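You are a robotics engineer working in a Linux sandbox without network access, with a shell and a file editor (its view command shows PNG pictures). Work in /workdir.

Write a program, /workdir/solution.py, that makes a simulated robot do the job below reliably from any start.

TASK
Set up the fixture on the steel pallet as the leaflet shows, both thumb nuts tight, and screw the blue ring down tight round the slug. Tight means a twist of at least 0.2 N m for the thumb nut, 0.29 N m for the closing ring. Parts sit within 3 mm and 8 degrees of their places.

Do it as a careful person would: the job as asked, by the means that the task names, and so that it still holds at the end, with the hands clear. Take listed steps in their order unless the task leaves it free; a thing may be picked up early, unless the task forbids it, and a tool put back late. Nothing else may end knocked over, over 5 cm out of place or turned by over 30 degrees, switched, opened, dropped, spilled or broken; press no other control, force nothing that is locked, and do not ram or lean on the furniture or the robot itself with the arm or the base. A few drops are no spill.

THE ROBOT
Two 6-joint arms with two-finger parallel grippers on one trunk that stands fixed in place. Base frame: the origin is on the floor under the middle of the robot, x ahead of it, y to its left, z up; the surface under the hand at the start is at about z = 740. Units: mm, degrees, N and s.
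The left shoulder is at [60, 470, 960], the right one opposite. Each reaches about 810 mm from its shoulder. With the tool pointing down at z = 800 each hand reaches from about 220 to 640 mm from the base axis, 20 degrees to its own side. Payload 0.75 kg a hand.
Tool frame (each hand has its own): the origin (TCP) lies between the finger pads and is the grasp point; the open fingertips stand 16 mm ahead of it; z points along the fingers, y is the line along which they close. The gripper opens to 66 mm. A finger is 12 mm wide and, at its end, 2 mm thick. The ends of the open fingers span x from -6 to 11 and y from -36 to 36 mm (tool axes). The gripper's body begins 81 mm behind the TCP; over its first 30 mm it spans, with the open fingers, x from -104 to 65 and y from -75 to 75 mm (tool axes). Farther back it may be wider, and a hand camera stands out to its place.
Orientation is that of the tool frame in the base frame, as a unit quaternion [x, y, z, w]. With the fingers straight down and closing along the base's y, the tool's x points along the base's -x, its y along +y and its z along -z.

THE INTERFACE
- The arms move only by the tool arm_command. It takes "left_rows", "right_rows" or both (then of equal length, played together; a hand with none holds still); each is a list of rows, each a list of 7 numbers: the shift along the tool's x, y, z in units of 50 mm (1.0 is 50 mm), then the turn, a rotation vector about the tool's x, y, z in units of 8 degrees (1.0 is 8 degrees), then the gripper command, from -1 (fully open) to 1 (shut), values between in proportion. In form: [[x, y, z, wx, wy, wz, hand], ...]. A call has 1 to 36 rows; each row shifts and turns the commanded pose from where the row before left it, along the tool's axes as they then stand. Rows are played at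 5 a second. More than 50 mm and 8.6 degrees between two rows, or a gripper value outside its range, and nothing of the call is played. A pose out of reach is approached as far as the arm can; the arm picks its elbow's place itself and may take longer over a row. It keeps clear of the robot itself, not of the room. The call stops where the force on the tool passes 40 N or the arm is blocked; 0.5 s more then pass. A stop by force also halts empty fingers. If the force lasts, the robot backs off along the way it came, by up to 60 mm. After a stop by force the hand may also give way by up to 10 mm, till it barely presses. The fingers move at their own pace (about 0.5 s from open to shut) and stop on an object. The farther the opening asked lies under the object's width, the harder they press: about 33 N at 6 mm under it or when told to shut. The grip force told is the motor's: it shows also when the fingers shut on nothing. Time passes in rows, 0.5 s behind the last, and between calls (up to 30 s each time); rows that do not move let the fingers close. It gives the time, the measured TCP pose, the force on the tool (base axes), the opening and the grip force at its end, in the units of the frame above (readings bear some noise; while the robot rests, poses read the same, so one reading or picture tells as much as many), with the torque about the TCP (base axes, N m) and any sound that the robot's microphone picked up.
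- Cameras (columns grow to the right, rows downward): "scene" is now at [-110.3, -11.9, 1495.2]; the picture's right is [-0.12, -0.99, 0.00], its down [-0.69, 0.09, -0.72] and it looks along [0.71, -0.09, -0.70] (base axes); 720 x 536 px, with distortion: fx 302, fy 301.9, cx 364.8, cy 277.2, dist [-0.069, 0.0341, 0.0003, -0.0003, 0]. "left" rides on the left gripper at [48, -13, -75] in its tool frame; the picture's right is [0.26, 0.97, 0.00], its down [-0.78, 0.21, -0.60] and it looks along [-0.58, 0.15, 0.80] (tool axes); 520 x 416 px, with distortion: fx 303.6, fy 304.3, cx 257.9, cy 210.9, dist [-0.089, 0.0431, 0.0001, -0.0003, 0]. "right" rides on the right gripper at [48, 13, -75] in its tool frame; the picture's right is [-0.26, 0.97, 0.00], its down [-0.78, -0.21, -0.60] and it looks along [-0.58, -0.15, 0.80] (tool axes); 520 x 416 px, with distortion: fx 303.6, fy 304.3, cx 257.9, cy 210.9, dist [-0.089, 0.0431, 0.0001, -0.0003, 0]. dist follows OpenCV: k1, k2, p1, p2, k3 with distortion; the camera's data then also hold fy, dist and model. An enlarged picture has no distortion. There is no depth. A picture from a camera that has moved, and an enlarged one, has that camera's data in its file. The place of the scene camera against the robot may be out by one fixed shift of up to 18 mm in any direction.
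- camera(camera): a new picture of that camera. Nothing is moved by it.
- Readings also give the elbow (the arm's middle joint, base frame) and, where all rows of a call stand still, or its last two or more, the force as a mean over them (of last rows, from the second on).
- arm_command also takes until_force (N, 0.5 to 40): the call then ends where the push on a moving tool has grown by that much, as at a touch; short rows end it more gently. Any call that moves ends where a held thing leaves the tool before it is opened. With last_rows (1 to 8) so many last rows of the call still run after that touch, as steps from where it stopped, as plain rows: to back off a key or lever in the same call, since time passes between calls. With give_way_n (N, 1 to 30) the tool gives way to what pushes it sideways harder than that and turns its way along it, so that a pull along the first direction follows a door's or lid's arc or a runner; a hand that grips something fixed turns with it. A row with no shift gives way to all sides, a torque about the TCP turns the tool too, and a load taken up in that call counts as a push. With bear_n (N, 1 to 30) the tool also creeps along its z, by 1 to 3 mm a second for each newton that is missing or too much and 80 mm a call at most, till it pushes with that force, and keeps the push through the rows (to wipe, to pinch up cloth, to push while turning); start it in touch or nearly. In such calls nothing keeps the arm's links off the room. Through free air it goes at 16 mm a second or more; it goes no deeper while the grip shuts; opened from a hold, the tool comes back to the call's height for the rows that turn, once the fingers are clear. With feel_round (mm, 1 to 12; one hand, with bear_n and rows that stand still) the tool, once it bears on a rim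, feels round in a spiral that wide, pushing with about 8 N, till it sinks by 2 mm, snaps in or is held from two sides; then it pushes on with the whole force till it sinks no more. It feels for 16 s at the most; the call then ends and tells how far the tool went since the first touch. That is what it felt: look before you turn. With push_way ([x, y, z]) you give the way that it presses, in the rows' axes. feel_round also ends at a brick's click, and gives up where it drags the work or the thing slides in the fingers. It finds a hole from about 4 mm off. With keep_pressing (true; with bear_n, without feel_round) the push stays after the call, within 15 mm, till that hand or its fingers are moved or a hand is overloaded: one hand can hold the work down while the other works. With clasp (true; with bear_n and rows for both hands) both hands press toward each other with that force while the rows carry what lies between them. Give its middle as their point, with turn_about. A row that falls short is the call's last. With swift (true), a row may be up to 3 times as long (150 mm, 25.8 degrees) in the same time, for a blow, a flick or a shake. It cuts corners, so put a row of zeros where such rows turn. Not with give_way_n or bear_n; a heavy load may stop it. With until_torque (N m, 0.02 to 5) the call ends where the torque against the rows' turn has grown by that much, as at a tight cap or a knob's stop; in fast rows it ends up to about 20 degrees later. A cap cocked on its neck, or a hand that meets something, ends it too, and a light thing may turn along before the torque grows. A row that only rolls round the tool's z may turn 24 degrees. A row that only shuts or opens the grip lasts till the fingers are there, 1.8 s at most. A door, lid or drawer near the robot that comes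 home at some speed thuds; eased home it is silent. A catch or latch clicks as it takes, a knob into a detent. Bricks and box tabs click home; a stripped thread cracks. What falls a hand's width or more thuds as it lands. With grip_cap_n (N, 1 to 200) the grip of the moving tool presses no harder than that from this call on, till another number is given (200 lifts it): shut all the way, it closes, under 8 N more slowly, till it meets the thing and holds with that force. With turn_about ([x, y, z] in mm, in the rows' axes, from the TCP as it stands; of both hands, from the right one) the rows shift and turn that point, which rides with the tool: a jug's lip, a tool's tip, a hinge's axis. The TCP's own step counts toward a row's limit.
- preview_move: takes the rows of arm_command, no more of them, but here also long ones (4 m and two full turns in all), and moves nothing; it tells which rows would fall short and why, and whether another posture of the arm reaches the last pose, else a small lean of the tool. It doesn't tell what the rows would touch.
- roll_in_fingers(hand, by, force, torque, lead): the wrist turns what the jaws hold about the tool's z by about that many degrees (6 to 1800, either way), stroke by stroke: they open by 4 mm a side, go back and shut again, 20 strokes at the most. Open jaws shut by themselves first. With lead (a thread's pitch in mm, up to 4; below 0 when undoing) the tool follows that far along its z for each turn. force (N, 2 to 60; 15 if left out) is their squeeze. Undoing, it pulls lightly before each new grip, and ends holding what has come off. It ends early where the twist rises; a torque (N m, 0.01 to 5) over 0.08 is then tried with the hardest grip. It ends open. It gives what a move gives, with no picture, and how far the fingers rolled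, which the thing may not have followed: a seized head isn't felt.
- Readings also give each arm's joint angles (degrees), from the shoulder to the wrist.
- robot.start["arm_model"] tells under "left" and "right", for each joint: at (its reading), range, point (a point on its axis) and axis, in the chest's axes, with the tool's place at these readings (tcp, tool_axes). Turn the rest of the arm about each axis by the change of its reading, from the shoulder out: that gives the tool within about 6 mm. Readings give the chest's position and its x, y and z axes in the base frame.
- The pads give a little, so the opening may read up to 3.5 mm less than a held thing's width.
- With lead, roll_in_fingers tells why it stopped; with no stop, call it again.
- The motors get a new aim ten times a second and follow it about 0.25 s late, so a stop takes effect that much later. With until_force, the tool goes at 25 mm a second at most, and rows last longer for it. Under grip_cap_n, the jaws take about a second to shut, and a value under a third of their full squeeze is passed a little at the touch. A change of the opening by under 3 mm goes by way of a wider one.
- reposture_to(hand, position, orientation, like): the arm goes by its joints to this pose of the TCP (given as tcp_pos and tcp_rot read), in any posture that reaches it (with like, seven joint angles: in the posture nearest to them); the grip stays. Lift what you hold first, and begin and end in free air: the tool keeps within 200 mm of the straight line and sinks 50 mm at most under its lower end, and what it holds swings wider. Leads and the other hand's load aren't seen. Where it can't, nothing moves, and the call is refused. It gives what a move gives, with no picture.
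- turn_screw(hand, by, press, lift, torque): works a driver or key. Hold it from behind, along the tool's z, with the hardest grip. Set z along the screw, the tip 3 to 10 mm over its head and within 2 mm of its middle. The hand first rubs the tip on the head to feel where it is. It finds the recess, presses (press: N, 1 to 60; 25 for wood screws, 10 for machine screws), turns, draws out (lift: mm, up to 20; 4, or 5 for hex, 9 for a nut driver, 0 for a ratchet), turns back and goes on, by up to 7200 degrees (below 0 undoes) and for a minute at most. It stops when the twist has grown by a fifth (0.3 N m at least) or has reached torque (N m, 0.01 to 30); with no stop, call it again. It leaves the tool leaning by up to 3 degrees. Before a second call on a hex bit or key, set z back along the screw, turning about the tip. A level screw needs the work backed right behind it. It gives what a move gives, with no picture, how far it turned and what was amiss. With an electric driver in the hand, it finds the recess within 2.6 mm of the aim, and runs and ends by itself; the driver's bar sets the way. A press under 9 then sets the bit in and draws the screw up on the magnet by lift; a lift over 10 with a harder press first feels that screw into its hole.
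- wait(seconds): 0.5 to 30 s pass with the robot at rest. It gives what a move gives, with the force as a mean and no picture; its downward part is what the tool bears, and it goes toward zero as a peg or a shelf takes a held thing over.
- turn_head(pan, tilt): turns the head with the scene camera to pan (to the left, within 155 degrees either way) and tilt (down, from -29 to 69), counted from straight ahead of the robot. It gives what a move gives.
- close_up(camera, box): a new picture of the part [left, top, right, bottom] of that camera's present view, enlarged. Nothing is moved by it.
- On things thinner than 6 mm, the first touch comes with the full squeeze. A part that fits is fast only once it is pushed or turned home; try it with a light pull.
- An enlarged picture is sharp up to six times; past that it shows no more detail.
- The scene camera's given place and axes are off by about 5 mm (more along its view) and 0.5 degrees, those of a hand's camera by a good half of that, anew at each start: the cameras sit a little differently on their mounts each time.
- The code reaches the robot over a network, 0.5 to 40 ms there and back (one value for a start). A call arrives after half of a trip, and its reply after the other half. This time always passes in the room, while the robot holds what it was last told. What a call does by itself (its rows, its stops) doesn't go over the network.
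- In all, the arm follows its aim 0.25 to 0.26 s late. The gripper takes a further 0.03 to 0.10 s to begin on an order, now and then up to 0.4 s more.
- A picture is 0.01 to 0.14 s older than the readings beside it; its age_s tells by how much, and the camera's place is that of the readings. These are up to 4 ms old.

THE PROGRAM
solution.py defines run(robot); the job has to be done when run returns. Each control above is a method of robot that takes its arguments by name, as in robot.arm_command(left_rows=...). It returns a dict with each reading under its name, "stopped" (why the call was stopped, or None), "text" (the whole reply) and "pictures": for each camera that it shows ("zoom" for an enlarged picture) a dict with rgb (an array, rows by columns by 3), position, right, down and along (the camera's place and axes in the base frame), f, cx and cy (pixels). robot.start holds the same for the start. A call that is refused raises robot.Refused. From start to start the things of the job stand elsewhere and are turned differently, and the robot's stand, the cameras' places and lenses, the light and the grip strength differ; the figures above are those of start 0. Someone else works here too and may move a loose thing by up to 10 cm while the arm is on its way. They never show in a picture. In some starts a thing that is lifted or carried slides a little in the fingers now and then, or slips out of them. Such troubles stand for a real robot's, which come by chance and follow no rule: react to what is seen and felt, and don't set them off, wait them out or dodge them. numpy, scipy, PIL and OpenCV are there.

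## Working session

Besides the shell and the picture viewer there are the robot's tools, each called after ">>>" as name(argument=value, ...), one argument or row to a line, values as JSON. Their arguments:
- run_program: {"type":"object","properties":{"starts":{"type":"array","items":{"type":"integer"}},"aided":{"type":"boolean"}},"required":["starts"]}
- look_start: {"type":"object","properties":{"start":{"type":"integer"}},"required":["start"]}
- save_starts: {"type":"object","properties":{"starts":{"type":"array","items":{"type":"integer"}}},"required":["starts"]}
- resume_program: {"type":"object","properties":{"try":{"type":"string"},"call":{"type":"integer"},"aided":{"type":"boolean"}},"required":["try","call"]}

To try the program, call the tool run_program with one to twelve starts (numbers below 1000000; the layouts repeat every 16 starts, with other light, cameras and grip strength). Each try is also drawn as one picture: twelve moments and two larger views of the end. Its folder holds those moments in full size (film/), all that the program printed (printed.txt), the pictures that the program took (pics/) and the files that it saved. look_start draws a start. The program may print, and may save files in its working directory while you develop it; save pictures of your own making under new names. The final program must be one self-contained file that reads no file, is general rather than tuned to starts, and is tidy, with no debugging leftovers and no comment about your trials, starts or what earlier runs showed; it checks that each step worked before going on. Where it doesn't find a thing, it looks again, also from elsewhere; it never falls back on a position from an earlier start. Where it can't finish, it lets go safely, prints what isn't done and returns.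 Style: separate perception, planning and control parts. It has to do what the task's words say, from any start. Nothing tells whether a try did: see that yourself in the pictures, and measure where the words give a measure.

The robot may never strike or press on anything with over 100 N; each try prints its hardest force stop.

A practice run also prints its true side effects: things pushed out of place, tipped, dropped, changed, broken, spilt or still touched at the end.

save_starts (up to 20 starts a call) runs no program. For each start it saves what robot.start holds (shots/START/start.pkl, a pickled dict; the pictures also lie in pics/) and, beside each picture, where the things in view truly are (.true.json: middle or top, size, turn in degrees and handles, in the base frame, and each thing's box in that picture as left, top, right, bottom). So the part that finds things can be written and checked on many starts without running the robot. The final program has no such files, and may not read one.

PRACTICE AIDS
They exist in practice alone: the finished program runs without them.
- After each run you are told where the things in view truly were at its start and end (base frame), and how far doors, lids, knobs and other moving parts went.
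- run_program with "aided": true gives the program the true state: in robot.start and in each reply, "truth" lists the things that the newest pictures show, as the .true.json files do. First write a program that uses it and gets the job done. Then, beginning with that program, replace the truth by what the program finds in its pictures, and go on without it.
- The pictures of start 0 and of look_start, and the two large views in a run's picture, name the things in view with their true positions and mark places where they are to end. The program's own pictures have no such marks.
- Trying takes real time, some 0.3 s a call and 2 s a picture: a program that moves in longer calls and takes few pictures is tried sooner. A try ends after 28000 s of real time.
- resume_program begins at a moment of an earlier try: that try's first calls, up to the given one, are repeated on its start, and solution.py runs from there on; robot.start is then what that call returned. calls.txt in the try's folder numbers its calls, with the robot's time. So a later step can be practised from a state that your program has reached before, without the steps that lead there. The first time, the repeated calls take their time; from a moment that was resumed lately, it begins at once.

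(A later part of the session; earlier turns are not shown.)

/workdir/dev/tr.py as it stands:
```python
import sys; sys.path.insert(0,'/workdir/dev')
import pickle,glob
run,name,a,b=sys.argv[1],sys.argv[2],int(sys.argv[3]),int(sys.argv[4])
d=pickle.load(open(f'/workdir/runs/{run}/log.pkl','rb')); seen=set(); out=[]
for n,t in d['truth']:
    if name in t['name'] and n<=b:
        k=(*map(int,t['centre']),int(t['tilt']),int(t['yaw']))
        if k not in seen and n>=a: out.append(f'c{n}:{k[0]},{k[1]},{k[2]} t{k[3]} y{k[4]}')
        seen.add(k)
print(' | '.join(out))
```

View /workdir/v/a.png

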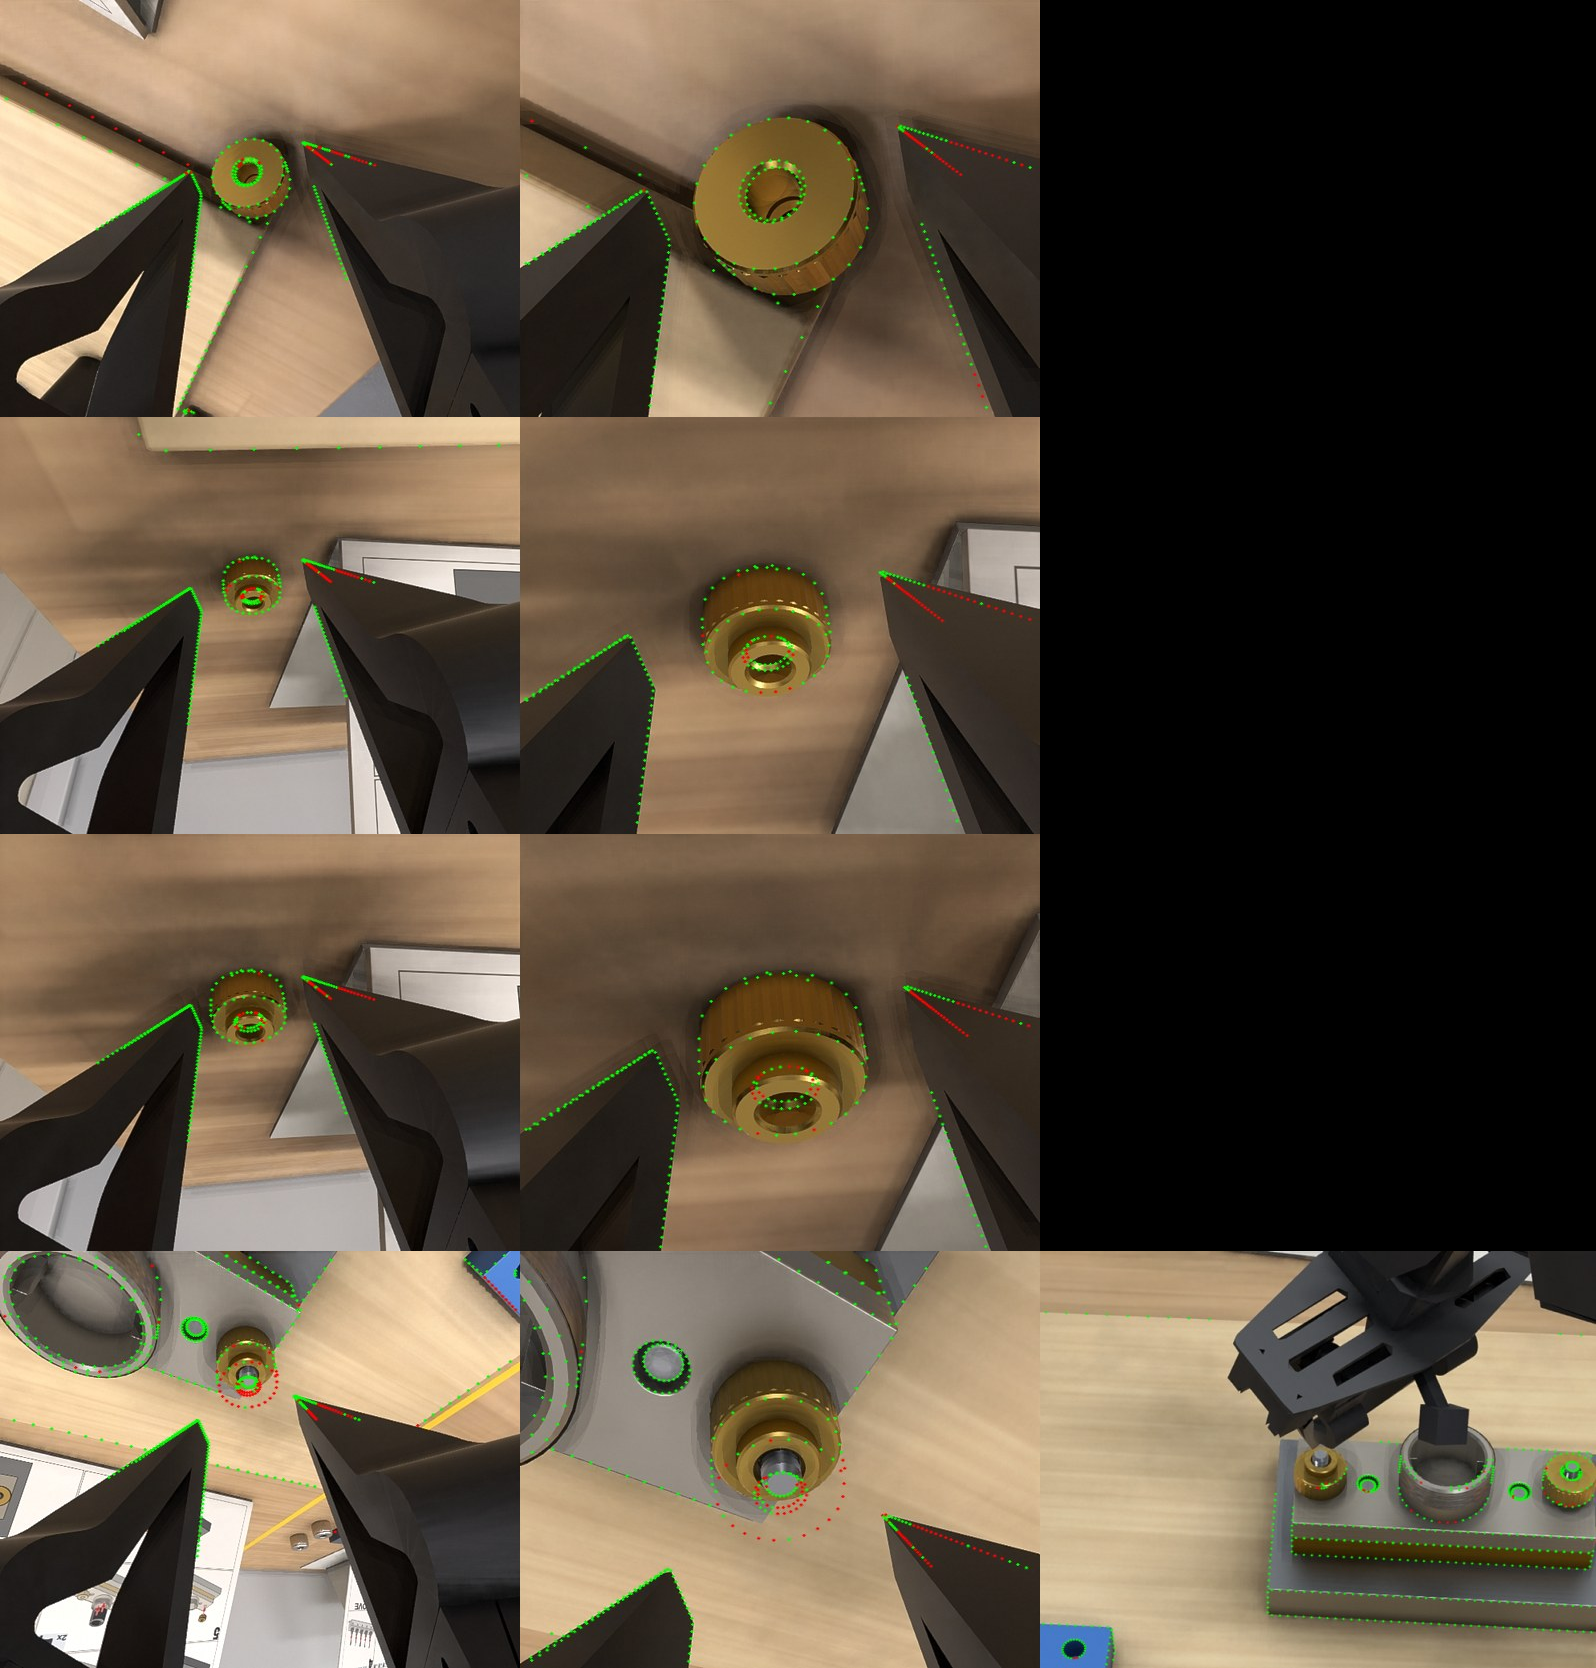

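```bash
cd /workdir; grep -B6 -A22 "slipped" runs/021_start4/log.txt | cut -c1-220; python3 dev/tr.py 021_start4 chuck 1 200;  python3 dev/tr.py 021_start4 jaw 1 200; echo; grep -B5 -A14 "slipped" runs/021_start15/log.txt | cut -c1-220; python3 dev/tr.py 021_start15 jaw 1 700 | cut -c1-900; cat > dev/rec.py <<'E'
import sys; sys.path.insert(0,'/workdir/dev')
import pickle
run,s,a,b=sys.argv[1],sys.argv[2],float(sys.argv[3]),float(sys.argv[4])
for n,kw,r in pickle.load(open(f'/workdir/runs/{run}/log.pkl','rb'))['rec']:
    if a<r['t']<b and s+'_rows' in kw: print(r['t'],len(kw[s+'_rows']),r[s+'_tcp_pos'],r[s+'_joint angles'],r[s+'_gripper_width'],r[s+'_gripper_force'],r[s+'_contact_force'],(r['stopped'] or '')[:60])
E
```

```text
   look18 c117 t147 l d [-4.8 -1.7 -0.1 -0.6 -0.9 -0.2] q0.86 chuck0.87![-18  22  10]t2/0 0.3s
   look19 c124 t156 l d [-3.5 -6.5  3.8 -0.2 -0.  -2.3] q0.52 pallet0.56 chuck0.90![-18  16  15]t15/15 hold [ -5.7   0.2   3.5   0.1 -14.   -0.3] 1.9s
   look20 c128 t160 l d [ 6.1 -8.6  6.8  1.4 -0.8  0.6] q0.36 chuck0.85![-12   8  21]t19/20 hold [ -7.6  -0.5   2.7   1.6 -17.5   0.9] 1.7s
   enter chuck miss 15.2 from -1.0 to -6.5 [-3.12 -4.76] [0.7 1.6 6. ]
   CALL 138 arm_command {'until_force': 14} | t: 175.9 / left joints allow a turn about the tool's z of: [210.0, -140.0] / stopped in row 7 (left hand): the force on the tool changed by as much as was asked; the commande
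   sink chuck 16.8 [ 1.48 -4.48] [ 2.3 -1.7  2.7]
SETBACK the chuck slipped out of the fingers
SURVEY2 c147 9s pallet0.89 holder0.92 ring0.76 slug0.64 jaw0.85 nut0.77 nut0.79 chuck0.75 jaw0.82 missing []
PLAN chuck left cost 4.71 lean -48 depth 7 seat True [523.96  43.24 786.96] [0.46 0.   0.89] [447.77  57.13 794.  ] [0. 0. 1.]
   look21 c150 t201 l d [ 10.2   4.5 -19.1   0.5   1.5   1.1] q0.84 chuck0.86![-3 13  0]t27/25 0.8s
   look22 c153 t206 l d [ 8.2 17.8 -1.5  2.4 -2.8 -0.9] q0.58 chuck0.64![ 5 32 -1]t31/32 0.7s
SETBACK the fingers did not close on the chuck as they should
SURVEY3 c167 11s pallet0.89 holder0.92 ring0.76 slug0.64 nut0.77 nut0.79 jaw0.82 jaw0.85![-3 -1  3]t90/90 missing ['chuck']
SURVEY4 c179 10s pallet0.89 holder0.92 ring0.76 slug0.64 nut0.77 nut0.79 jaw0.82 jaw0.85![-3 -1  3]t90/90 missing ['chuck']
   look23 c181 t255 l d [ -0.8 -29.4  -0.7  -5.8   1.5   0.5] q0.77 pallet0.84 riser0.81 pin0.74 pin0.69 3.0s
   look24 c183 t263 l d [-2.2 -0.4  0.3  0.3 -0.1  0.1] q0.86 pallet0.84 riser0.91 pin0.72 0.6s
   look25 c185 t268 l d [ 1.4 -1.1  0.6 -0.  -0.  -0.1] q0.89 pallet0.89 riser0.90 0.3s
   look26 c188 t277 r d [-1.1  4.2  1.6  1.9  1.1  0.1] q0.74 pallet0.68 riser0.84 pin0.46 pin0.67 1.6s
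   look27 c190 t284 r d [ 0.4  0.7 -0.  -0.9 -0.1  0.1] q0.70 pallet0.82 0.5s
   look28 c192 t288 r d [ 0.6  1.4 -0.1 -0.1  0.1  0. ] q0.74  0.2s
SETBACK the chuck is nowhere to be seen
SURVEY5 c200 11s pallet0.89 holder0.92 ring0.76 slug0.64 nut0.77 nut0.79 jaw0.82 jaw0.85![-3 -1  3]t90/90 missing ['chuck']
SURVEY6 c212 10s pallet0.89 holder0.92 ring0.76 slug0.64 nut0.77 nut0.79 jaw0.82 jaw0.85![-3 -1  3]t90/90 missing ['chuck']
   look29 c214 t326 l d [-0.4  0.3 -0.1  0.   0.1  0. ] q0.78 pallet0.84 riser0.87 pin0.73 pin0.71 0.5s
   look30 c216 t331 l d [ 0.2  0.1 -0.1 -0.  -0.   0. ] q0.84 pallet0.86 riser0.91 pin0.69 0.3s
   look31 c218 t335 l d [ 0.4 -0.2  0.4 -0.  -0.1 -0. ] q0.89 pallet0.90 riser0.93 0.2s
   look32 c221 t345 r d [-0.2 -0.2  0.  -0.   0.  -0.1] q0.75 pallet0.69 riser0.87 pin0.44 pin0.69 0.5s
   look33 c223 t350 r d [ 0.4  0.4  0.4 -0.  -0.1  0. ] q0.74 pallet0.76 0.4s
   look34 c225 t355 r d [ 0.   0.2 -0.1 -0.   0.   0. ] q0.75  0.2s
c1:635,161,768 t20 y94 | c112:653,139,758 t0 y93 | c120:653,140,758 t0 y93 | c121:478,39,845 t15 y89 | c125:477,37,842 t20 y89 | c129:470,38,840 t37 y91 | c130:470,39,840 t36 y91 | c131:472,36,831 t34 y91 | c132:472,36,830 t34 y91 | c133:472,36,830 t35 y91 | c134:472,36,831 t35 y91 | c136:471,36,831 t37 y91 | c137:474,35,824 t28 y91 | c138:482,33,812 t0 y91 | c139:483,34,812 t0 y91 | c140:525,36,787 t27 y90 | c148:528,23,786 t25 y90 | c151:520,4,788 t32 y90 | c154:522,-8,788 t30 y89 | c155:520,-11,791 t23 y91 | c156:519,-13,792 t19 y91 | c157:515,-14,795 t12 y95 | c158:506,-20,798 t4 y79 | c159:507,-22,797 t9 y79 | c160:511,-50,789 t35 y48
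c1:450,-85,777 t0 y-90 | c1:450,-160,777 t0 y-90 | c160:423,-85,766 t90 y-90

CHECKPOINT jaw 415
PLAN jaw right cost 1.75 lean 15 depth 7 seat True [ 440.81 -207.53  776.5 ] [-0.01  0.    1.  ] [440.92   2.26 806.  ] [-0.  0.  1.]
   look48 c419 t567 r d [ 0.7  0.4  1.4  0.1 -0.2 -0. ] q0.78 jaw0.89 0.3s
   look49 c422 t570 r d [-0.3 -0.  -0.3 -0.1  0.   0. ] q0.87 jaw0.91 0.2s
   CALL 425 arm_command {} | t: 575.3 / right joints allow a turn about the tool's z of: [140.0, -200.0] / stopped in row 8 (right hand): the held thing left the tool; the commanded pose is now the measured one
SETBACK the jaw slipped out of the fingers
SURVEY2 c434 6s pallet0.89 holder0.95 ring0.77 slug0.80 jaw0.88 jaw0.85![-1  1  1]t85/90 missing []
PLAN jaw right cost 1.76 lean 15 depth 7 seat True [ 440.32 -132.01  777.  ] [-0.  0.  1.] [440.41   2.57 806.  ] [-0.  0.  1.]
   look50 c437 t594 r d [ 0.1 -0.3 -0.4  0.1 -0.   0.2] q0.82 jaw0.83 0.8s
   look51 c440 t597 r d [-0.1 -0.3  0.1  0.   0.1  0. ] q0.82 jaw0.91 0.3s
   look52 c447 t609 r d [-0.2  0.3 -0.2 -0.1 -0.1 -0. ] q0.79 pallet0.77 chuck0.87 jaw0.86 hold [-0.4 -0.   0.4 -0.2  0.  -0.5] 0.7s
   look53 c451 t611 r d [ 0.  -0.1  0.1 -0.   0.   0. ] q0.81 pallet0.79 riser0.00 chuck0.87 jaw0.83 hold [-0.1 -0.   0.3 -0.1  0.1  0.3] 0.7s
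   enter jaw miss 0.8 from 2.3 to -10.7 [-0.14  0.16] [-5.4 -7.6 -0.7]
   sink jaw 0.0 [0.33 0.69] [ 0.4 -1.1  2.4]
   look54 c468 t631 r d [-0.1  0.1 -0.  -0.   0.1  0. ] q0.77 pallet0.83 riser0.00 chuck0.87 jaw0.69 0.7s
   gauge -1.2 [-0.43  0.24] 0.4 0.69
PLAN jaw right cost 10.11 lean 90 depth 7 seat False [ 452.49 -204.32  767.63] [-0.99 -0.11  0.02] [ 373.55 -107.55  776.1 ] [ 0.87 -0.5   0.  ]
   look55 c471 t641 r d [ 0.3  0.6  0.8  0.1 -0.1 -0.1] q0.79 jaw0.83 0.2s
   look56 c474 t644 r d [-0.1 -0.  -0.2 -0.   0.  -0. ] q0.77 jaw0.75![ 0  0 -1]t86/90 0.2s
   look57 c481 t655 r d [ 0.8 -0.5 -0.3  0.   0.1 -0.2] q0.84 jaw0.77 hold [ 0.3 -0.2 -0.8 -0.  -1.4  0. ] 0.8s
c1:450,-135,777 t0 y-90 | c1:450,-210,777 t0 y-90 | c424:450,-209,777 t0 y-90 | c425:462,-208,766 t90 y-83 | c443:437,-1,858 t1 y90 | c444:438,0,861 t1 y90 | c448:439,-1,850 t1 y89 | c452:440,0,849 t0 y90 | c453:440,0,848 t0 y90 | c454:439,-1,852 t0 y90 | c456:440,1,855 t1 y90 | c457:440,1,858 t1 y90 | c458:439,1,856 t0 y90 | c459:440,1,853 t0 y90 | c460:441,1,847 t0 y90 | c461:440,0,840 t0 y90 | c462:440,1,827 t0 y90 | c463:439,0,825 t0 y90 | c477:463,-208,766 t90 y-84 | c478:401,-122,782 t87 y60 | c482:399,-120,773 t88 y61 | c483:398,-119,766 t88 y61 | c484:399,-119,766 t88 y61 | c485:397,-121,766 t90 y61 | c495:398,-120,766 t90 y61 | c496:459,-2,859 t178 y90 | c500:458,-1,853 t179 y90 | c504:459,1,854 t180 y90 | c505:459,0,843 t179 y90 | c506:439,0,825 t0 y89 | c506:460,0,833 t180 y90 | c507:460,0,832 t179 y90 | c508:439,0,825 t2 y89 | c508:460,0,826 t179 y90 | c509:460,0,827 t178 y90
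```

```bash
cd /workdir; wc -l src/*.py; ls runs | tail -30
```

```text
## Turner class (screwing) rewritten 15:10. hooks.py limits STEPS_PER_GROUP to 10 in dev builds.
   266 src/a_geometry.py
   157 src/b_models.py
   290 src/c_vision.py
   338 src/d_survey.py
   276 src/e_world.py
    66 src/f_kinematics.py
   277 src/g_arm.py
   380 src/h_plan.py
   460 src/i_job.py
  2510 total
006_start14
006_start15
007_start1
008_start3
009_start3
010_start3
011_start3
012_start3
013_start3
014_start3
015_start3
016_start3
017_start0
017_start1
017_start14
017_start3
018_start1
019_start1
019_start10
019_start14
019_start2
020_start2
021_start13
021_start15
021_start2
021_start4
021_start5
021_start6
021_start7
021_start8
```

```bash
cd /workdir; cat src/a_geometry.py src/b_models.py
```

```text
"""Builds the slug fixture on the steel pallet with two soft arms.

The file has five parts: geometry (poses and part models), perception (fitting the
models to pictures), control (driving the arms), planning (grasps and paths) and the
job itself. Lengths are in mm, angles in degrees unless a name says otherwise.
"""
import functools
import itertools

import cv2
import numpy as np
from scipy.spatial import ConvexHull
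from scipy.spatial.transform import Rotation


class Setback(Exception):
    """A step did not work."""


# =====================================================================================
# GEOMETRY
# =====================================================================================

X, Y, Z = np.eye(3)


def unit(v):
    v = np.asarray(v, float)
    return v / np.maximum(np.linalg.norm(v, axis=-1, keepdims=True), 1e-12)


def norm(v):
    return float(np.linalg.norm(v))


def frame(rotation=None, origin=(0, 0, 0)):
    pose = np.eye(4)
    if rotation is not None:
        pose[:3, :3] = rotation
    pose[:3, 3] = origin
    return pose


def shift(x, y=None, z=None):
    return frame(origin=x if y is None else (x, y, z))


def turn(axis, angle, about=(0, 0, 0)):
    rotation = cv2.Rodrigues(unit(axis) * np.radians(angle))[0]
    return frame(rotation, np.asarray(about) - rotation @ about)


def inverse(pose):
    return frame(pose[:3, :3].T, -pose[:3, :3].T @ pose[:3, 3])


def carry(pose, points):
    return np.asarray(points) @ pose[:3, :3].T + pose[:3, 3]


def screw(twist, about):
    """The motion of a twist (shift, rotation vector in radians) about a point."""
    rotation = cv2.Rodrigues(np.asarray(twist[3:], float))[0]
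    return frame(rotation, about + twist[:3] - rotation @ about)


def twist_to(start, end):
    """The twist about the origin of start that takes start to end."""
    rotation = Rotation.from_matrix(end[:3, :3] @ start[:3, :3].T)
    return np.concatenate([end[:3, 3] - start[:3, 3], rotation.as_rotvec()])


def between(start, end, share):
    return screw(share * twist_to(start, end), start[:3, 3]) @ start


def gap(start, end):
    """Distance and angle between two poses."""
    twist = twist_to(start, end)
    return norm(twist[:3]), np.degrees(norm(twist[3:]))


def angle_between(a, b):
    return float(np.degrees(np.arccos(np.clip(unit(a) @ unit(b), -1, 1))))


def swing(a, b, about=(0, 0, 0)):
    """The smallest turn that takes direction a to direction b."""
    axis = np.cross(a, b)
    if norm(axis) < 1e-9:
        axis = np.cross(a, X if abs(unit(a)[0]) < 0.9 else Y)
    return turn(axis, angle_between(a, b), about)


def bearing(v):
    return float(np.degrees(np.arctan2(v[1], v[0])))


def heading(angle):
    return np.array([np.cos(np.radians(angle)), np.sin(np.radians(angle)), 0.0])


def wrapped(angle, period=360.0):
    return (angle + period / 2) % period - period / 2


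def spread(shift_mm, turn_deg):
    """Standard deviations of a twist, from one or three numbers for each half."""
    return np.concatenate([np.broadcast_to(shift_mm, 3), np.radians(np.broadcast_to(turn_deg, 3))])


class Solid:
    """A convex piece, bounded by planes and perhaps by an upright cylinder, perhaps bored."""

    def __init__(self, normals, offsets, bevel=0.4, centre=(0, 0), outer=None, inner=None):
        self.normals, self.offsets = np.array(normals, float), np.array(offsets, float)
        self.bevel, self.centre, self.outer, self.inner = bevel, np.array(centre, float), outer, inner

    def distance(self, points):
        """A lower bound of the distance from the piece, below zero inside."""
        result = (points @ self.normals.T - self.offsets).max(-1)
        if self.outer:
            radius = np.linalg.norm(points[..., :2] - self.centre, axis=-1)
            result = np.maximum(result, radius - self.outer)
            if self.inner:
                result = np.maximum(result, self.inner - radius)
        return result

    def _within(self, starts, ways, radius):
        rel = starts[:, :2] - self.centre
        a = np.maximum((ways[:, :2] ** 2).sum(1), 1e-9)
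        b = (rel * ways[:, :2]).sum(1)
        root = np.sqrt(np.maximum(b * b - a * ((rel ** 2).sum(1) - radius ** 2), 0))
        return (-b - root) / a, (-b + root) / a

    def blocks(self, starts, eye, grow):
        """Which of the points the piece, grown by so much, hides from the eye."""
        ways = eye - starts
        slope = ways @ self.normals.T
        slope[np.abs(slope) < 1e-9] = 1e-9
        hit = (self.offsets + grow - starts @ self.normals.T) / slope
        enter = np.where(slope < 0, hit, 0).max(1).clip(0)
        leave = np.where(slope > 0, hit, 1).min(1).clip(None, 1)
        if self.outer:
            first, last = self._within(starts, ways, self.outer + grow)
            enter, leave = np.maximum(enter, first), np.minimum(leave, last)
        length = leave - enter
        if self.inner:
            first, last = self._within(starts, ways, self.inner - grow)
            length = length - (np.minimum(leave, last) - np.maximum(enter, first)).clip(0)
        return length > 1e-6


class Shape:
    """A rigid thing: solids that fill it, points on its skin and edges that cameras see.

    An edge point is a row of place, tangent, the normals of its two faces, a weight and a
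    flag for hollow edges, which show only where both faces do.
    """

    def __init__(self):
        self.solids, self.barrels, self.deck = [], [], None
        self.edges = np.zeros((0, 14))
        self.skin = np.zeros((0, 3))

    @property
    def middle(self):
        return (self.skin.min(0) + self.skin.max(0)) / 2

    @property
    def radius(self):
        return norm(self.skin.max(0) - self.skin.min(0)) / 2

    def _add_edges(self, points, tangents, face_a, face_b, weight, hollow):
        columns = [np.broadcast_to(c, points.shape) for c in (points, tangents, face_a, face_b)]
        extra = np.tile([weight, hollow], (len(points), 1))
        self.edges = np.vstack([self.edges, np.hstack(columns + [extra])])

    def line(self, start, end, face_a, face_b, weight=1.0, step=2.5):
        start, end = np.array(start, float), np.array(end, float)
        count = int(np.clip(round(norm(end - start) / step), 2, 45))
        shares = (np.arange(count)[:, None] + 0.5) / count
        self._add_edges(start + shares * (end - start), unit(end - start), face_a, face_b, weight, 0)

    def circle(self, radius, z, face_a, face_b, centre=(0, 0), weight=1.0, hollow=0, half_angle=180):
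        """A level circle or arc; faces are given by their (outward, upward) normals."""
        count = int(np.clip(round(radius * 1.6), 24, 48) * half_angle / 180)
        angles = np.radians(((np.arange(count) + 0.5) / count * 2 - 1) * half_angle + 90)
        out = np.stack([np.cos(angles), np.sin(angles), np.zeros(count)], 1)
        faces = [unit(out * face[0] + Z * face[1]) for face in (face_a, face_b)]
        self._add_edges(out * radius + (*centre, z), np.cross(Z, out), *faces, weight, hollow)

    def barrel(self, radius, low, high, centre=(0, 0), weight=1.0, half_angle=180):
        """A round wall, whose outline depends on where it is seen from."""
        self.barrels.append((radius, low, high, np.array(centre, float), weight, half_angle))

    def tube(self, outer, low, high, inner=None, centre=(0, 0), bevel=0.4, cut=None):
        """A round solid; with cut, only its part beyond that y."""
        normals, offsets = [Z, -Z], [high, -low]
        if cut is not None:
            normals, offsets = normals + [-Y], offsets + [-cut]
        self.solids.append(Solid(normals, offsets, bevel, centre, outer, inner))
        levels = np.linspace(low, high, int((high - low) / 5) + 2)
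        rings = [(outer, z) for z in levels]
        rings += [(r, z) for r in np.arange(inner or 0.1, outer - 2, 5) for z in (low, high)]
        for radius, z in rings:
            angles = np.linspace(0, 2 * np.pi, max(int(radius * 0.4 + 1) * 4, 8), endpoint=False)
            points = np.stack([np.cos(angles), np.sin(angles), 0 * angles], 1) * radius + (*centre, z)
            if cut is not None:
                points[:, 1] = np.maximum(points[:, 1], cut)
            self.skin = np.vstack([self.skin, points])

    def hull(self, corners, bevel=0.4, step=5.0):
        """A convex solid round the given corners."""
        corners = np.array(corners, float)
        hull = ConvexHull(corners)
        planes = np.unique(hull.equations.round(6), axis=0)
        self.solids.append(Solid(planes[:, :3], -planes[:, 3], bevel))
        skin = [corners]
        for a, b, c in corners[hull.simplices]:
            count = int(max(norm(b - a), norm(c - a), norm(c - b)) / step) + 1
            i, j = np.triu_indices(count + 1)
            skin.append(a + np.outer(i / count, b - a) + np.outer((count - j) / count, c - a))
        skin = np.vstack(skin)
        keep = np.unique(np.round(skin / step), axis=0, return_index=True)[1]
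        self.skin = np.vstack([self.skin, corners, skin[keep]])

    def box(self, low, high, step=5.0):
        self.hull(list(itertools.product(*zip(low, high))), step=step)

    def slab(self, length, width, low, high, foot_weight=0.4, step=5.0):
        """A box on the origin with its edges."""
        half = np.array([length / 2, width / 2, 0])
        self.box(-half + Z * low, half + Z * high, step)
        self.deck = high
        for side, along in ((X, Y), (Y, -X), (-X, -Y), (-Y, X)):
            start, end = (side - along) * half, (side + along) * half
            self.line(start + Z * high, end + Z * high, Z, side, step=step * 0.8)
            self.line(start + Z * low, end + Z * low, -Z, side, foot_weight, step * 0.8)
            self.line(end + Z * low, end + Z * high, side, along, foot_weight, step * 0.8)

    def outline(self, eye):
        """Points, tangents and weights of the edges that face an eye given in the shape's frame."""
        to_eye = unit(eye - self.edges[:, :3])
        sees_a = (to_eye * self.edges[:, 6:9]).sum(1) > 0.05
        sees_b = (to_eye * self.edges[:, 9:12]).sum(1) > 0.05
        shown = self.edges[np.where(self.edges[:, 13] > 0, sees_a & sees_b, sees_a | sees_b)]
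        rows = [shown[:, [0, 1, 2, 3, 4, 5, 12]]]
        for radius, low, high, centre, weight, half_angle in self.barrels:
            away = eye[:2] - centre
            if norm(away) < radius * 1.05:
                continue
            count = max(int((high - low) / 2), 3)
            levels = low + (np.arange(count) + 0.5) / count * (high - low)
            for sign in (-1, 1):
                angle = bearing(away) + sign * np.degrees(np.arccos(radius / norm(away)))
                if abs(wrapped(angle - 90)) <= half_angle:
                    x, y = centre + radius * heading(angle)[:2]
                    rows.append([[x, y, z, 0, 0, 1, weight] for z in levels])
        rows = np.vstack(rows)
        for solid in self.solids:
            rows = rows[~solid.blocks(rows[:, :3], eye, -solid.bevel)]
        return rows[:, :3], rows[:, 3:6], rows[:, 6]

    def distance(self, points):
        return np.min([solid.distance(points) for solid in self.solids], axis=0)


# The kit. A part's origin is the middle of its foot and its z points up; a jaw's origin lies
# on the axis of its bore, with its back toward y.
BENCH_Z, BOARD_THICKNESS = 740.0, 18.0
BOARD_Z = BENCH_Z + BOARD_THICKNESS
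BOARD_SIZE = np.array([539.0, 299.0])
PALLET_TOP, STUD_TOP, STUD_X, PIN_X = 22.0, 69.2, 62.0, 38.0
RISER_TOP, FLANGE_TOP, BOSS_TOP = 14.0, 12.0, 36.0
PIN_DEPTH, BORE_DEPTH, RING_Z = 16.0, 24.0, 60.0
HEIGHT = dict(pin=40.0, slug=58.0, nut=17.0, ring=30.0, jaw=38.0, riser=RISER_TOP, chuck=BOSS_TOP)
ROUND_KINDS = ('pin', 'slug', 'nut', 'ring')
UP, DOWN, OUT, IN = (0, 1), (0, -1), (1, 0), (-1, 0)


def drill(shape, z, holes, face=UP):
    for (x, radius), sign in itertools.product(holes, (-1, 1)):
        shape.circle(radius, z, face, face, centre=(sign * x, 0), weight=1.5)


def make_pallet():
    shape = Shape()
    shape.slab(169.8, 99.8, 0, PALLET_TOP - 0.3)
    drill(shape, PALLET_TOP, [(PIN_X, 5.25)])
    for x in (-STUD_X, STUD_X):
        shape.tube(4.0, PALLET_TOP, STUD_TOP, centre=(x, 0), bevel=1.0)
        shape.barrel(3.85, PALLET_TOP + 1, STUD_TOP - 2, (x, 0), 0.6)
        shape.circle(3.0, STUD_TOP, UP, (1, 1), (x, 0), 0.6)
    return shape


def make_plate(thickness):
    shape = Shape()
    shape.slab(149.7, 55.8, 0.2, thickness - 0.1)
    for z, face in ((thickness - 0.1, UP), (0.2, DOWN)):
        drill(shape, z, [(PIN_X, 5.43), (STUD_X, 4.78)], face)
    return shape


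def make_chuck():
    shape = make_plate(FLANGE_TOP)
    shape.tube(23.0, FLANGE_TOP, BOSS_TOP, 18.5, bevel=1.3)
    shape.barrel(23.0, FLANGE_TOP + 8, BOSS_TOP - 2, weight=0.5)
    shape.circle(21.85, BOSS_TOP, UP, (1, 1), weight=0.8)
    shape.circle(19.65, BOSS_TOP, UP, (-1, 1), weight=0.6)
    shape.circle(18.45, BOSS_TOP - 1.2, IN, (-1, 1), weight=0.8)
    shape.circle(22.7, FLANGE_TOP, UP, OUT, weight=0.5, hollow=1)
    return shape


def make_rod(radius, length, chamfer, depth):
    shape = Shape()
    shape.tube(radius, 0, length, bevel=chamfer + 0.2)
    shape.skin = np.vstack([shape.skin, np.outer(np.arange(6, length - 4, 7), Z)])
    shape.barrel(radius, depth, length - depth, weight=0.7)
    for end, face, sign in ((length, UP, 1), (0, DOWN, -1)):
        shape.circle(radius - chamfer, end, face, (1, sign))
        shape.circle(radius, end - sign * depth, OUT, (1, sign), weight=0.7)
    return shape


def make_nut():
    shape = Shape()
    shape.tube(13.0, 5.0, 17.0, 4.3, bevel=1.0)
    shape.tube(8.0, 0.0, 7.0, 4.3, bevel=1.0)
    shape.barrel(12.9, 6.0, 15.5)
    shape.barrel(8.0, 0.5, 4.5, weight=0.5)
    shape.circle(12.25, 17.0, UP, (1, 1))
    shape.circle(12.9, 5.7, DOWN, OUT)
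    shape.circle(7.95, 0.4, DOWN, OUT, weight=0.7)
    for end, face, sign in ((17.0, UP, 1), (0.0, DOWN, -1)):
        shape.circle(5.04, end, face, (-1, sign))
        shape.circle(4.3, end - sign * 0.9, (-1, sign), (-1, sign), weight=0.7)
    return shape


def make_ring():
    shape = Shape()
    shape.tube(29.0, 0.0, 26.0, 23.3, bevel=1.3)
    shape.tube(27.0, 24.0, 30.0, 14.1, bevel=1.3)
    shape.barrel(29.0, 2.0, 24.0)
    shape.circle(25.85, 30.0, UP, (1, 1))
    shape.circle(14.8, 30.0, UP, (-1, 1))
    shape.circle(14.1, 29.0, IN, (-1, 1), weight=0.6)
    shape.circle(28.5, 0.5, OUT, DOWN)
    shape.circle(24.0, 0.0, DOWN, DOWN)
    return shape


def make_jaw():
    outer, inner, cut, top = 18.1, 12.95, 2.0, 37.7
    shape = Shape()
    shape.tube(outer, 0, 38.0, inner, bevel=0.8, cut=cut)
    shape.barrel(outer, 1, top - 1, half_angle=83)
    shape.circle(outer, top - 0.2, UP, OUT, half_angle=83)
    shape.circle(14.8, top, UP, (-1, 1), half_angle=82, weight=0.5)
    shape.circle(outer, 0.3, DOWN, OUT, half_angle=83)
    shape.circle(inner, 0.1, DOWN, IN, half_angle=81)
    for sign in (-1, 1):
        far, near = (sign * np.sqrt(radius ** 2 - cut ** 2) for radius in (outer, inner))
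        shape.line((far, cut, 1), (far, cut, top - 1), -Y, sign * X, step=2)
        shape.line((near, cut, 1), (near, cut, top - 3), -Y, -sign * X, 0.4, step=2)
        shape.line((near, cut, 0.1), (far, cut, 0.1), -Y, -Z, step=1.5)
    return shape


def make_board():
    shape = Shape()
    shape.slab(*BOARD_SIZE, -BOARD_THICKNESS, -0.5, 0.3, step=10)
    shape.deck = 0.0
    return shape


def make_holder():
    shape = Shape()
    shape.slab(79.8, 27.8, 0, 19.8)
    drill(shape, 19.8, [(23.0, 5.5)])
    return shape


def make_finger(side):
    """One finger in the tool's frame when the gripper is shut."""
    def section(z):
        back = 16.0 - z
        wide, inner, outer = 5.05 + 0.308 * back, 0.065 * back, 0.3 + 0.262 * back
        return [np.array([2.55 + a * (wide - c), side * b, z])
                for a in (1, -1) for b, c in ((inner, 0), (outer, 0.06 * back))]

    shape, tip, waist = Shape(), section(16.0), section(-24.0)
    shape.hull(tip + section(-40.0), bevel=1.0, step=3)
    shape.hull(section(-36.0) + [(x, side * y, z) for x in (-22, 27) for y in (7.5, 30) for z in (-50, -81)], step=8)
    shape.line(tip[0], waist[0], -side * Y, unit((1, 0, 0.3)), step=1.5)
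    shape.line(tip[2], waist[2], -side * Y, unit((-1, 0, 0.3)), step=1.5)
    shape.line(tip[1], waist[1], unit((0, side, 0.3)), unit((1, 0, 0.3)), step=1.5)
    shape.line(tip[0], tip[2], -side * Y, Z, 2.0, step=1.0)
    return shape


def make_palm():
    """The gripper's body with its cameras."""
    shape = Shape()
    shape.box((-28, -92, -125), (40, 92, -81), 12)
    shape.box((-110, -30, -175), (30, 30, -102), 12)
    shape.box((46, -30, -105), (70, 30, -68), 8)
    return shape


def trunk_distance(points):
    """How far points are from the robot's platform and the pedestals of its arms."""
    x, y, z = points.T
    return np.minimum(np.maximum(x - 180, z - 842), np.maximum(np.hypot(x - 60, np.abs(y) - 470) - 130, z - 1000))


SHAPES = dict(pallet=make_pallet(), riser=make_plate(RISER_TOP), chuck=make_chuck(), nut=make_nut(),
              pin=make_rod(5.0, 40.0, 1.25, 1.4), slug=make_rod(12.5, 58.0, 1.4, 1.7), ring=make_ring(),
              jaw=make_jaw(), board=make_board(), holder=make_holder(), palm=make_palm())
FINGERS = {side: make_finger(side) for side in (-1, 1)}
```

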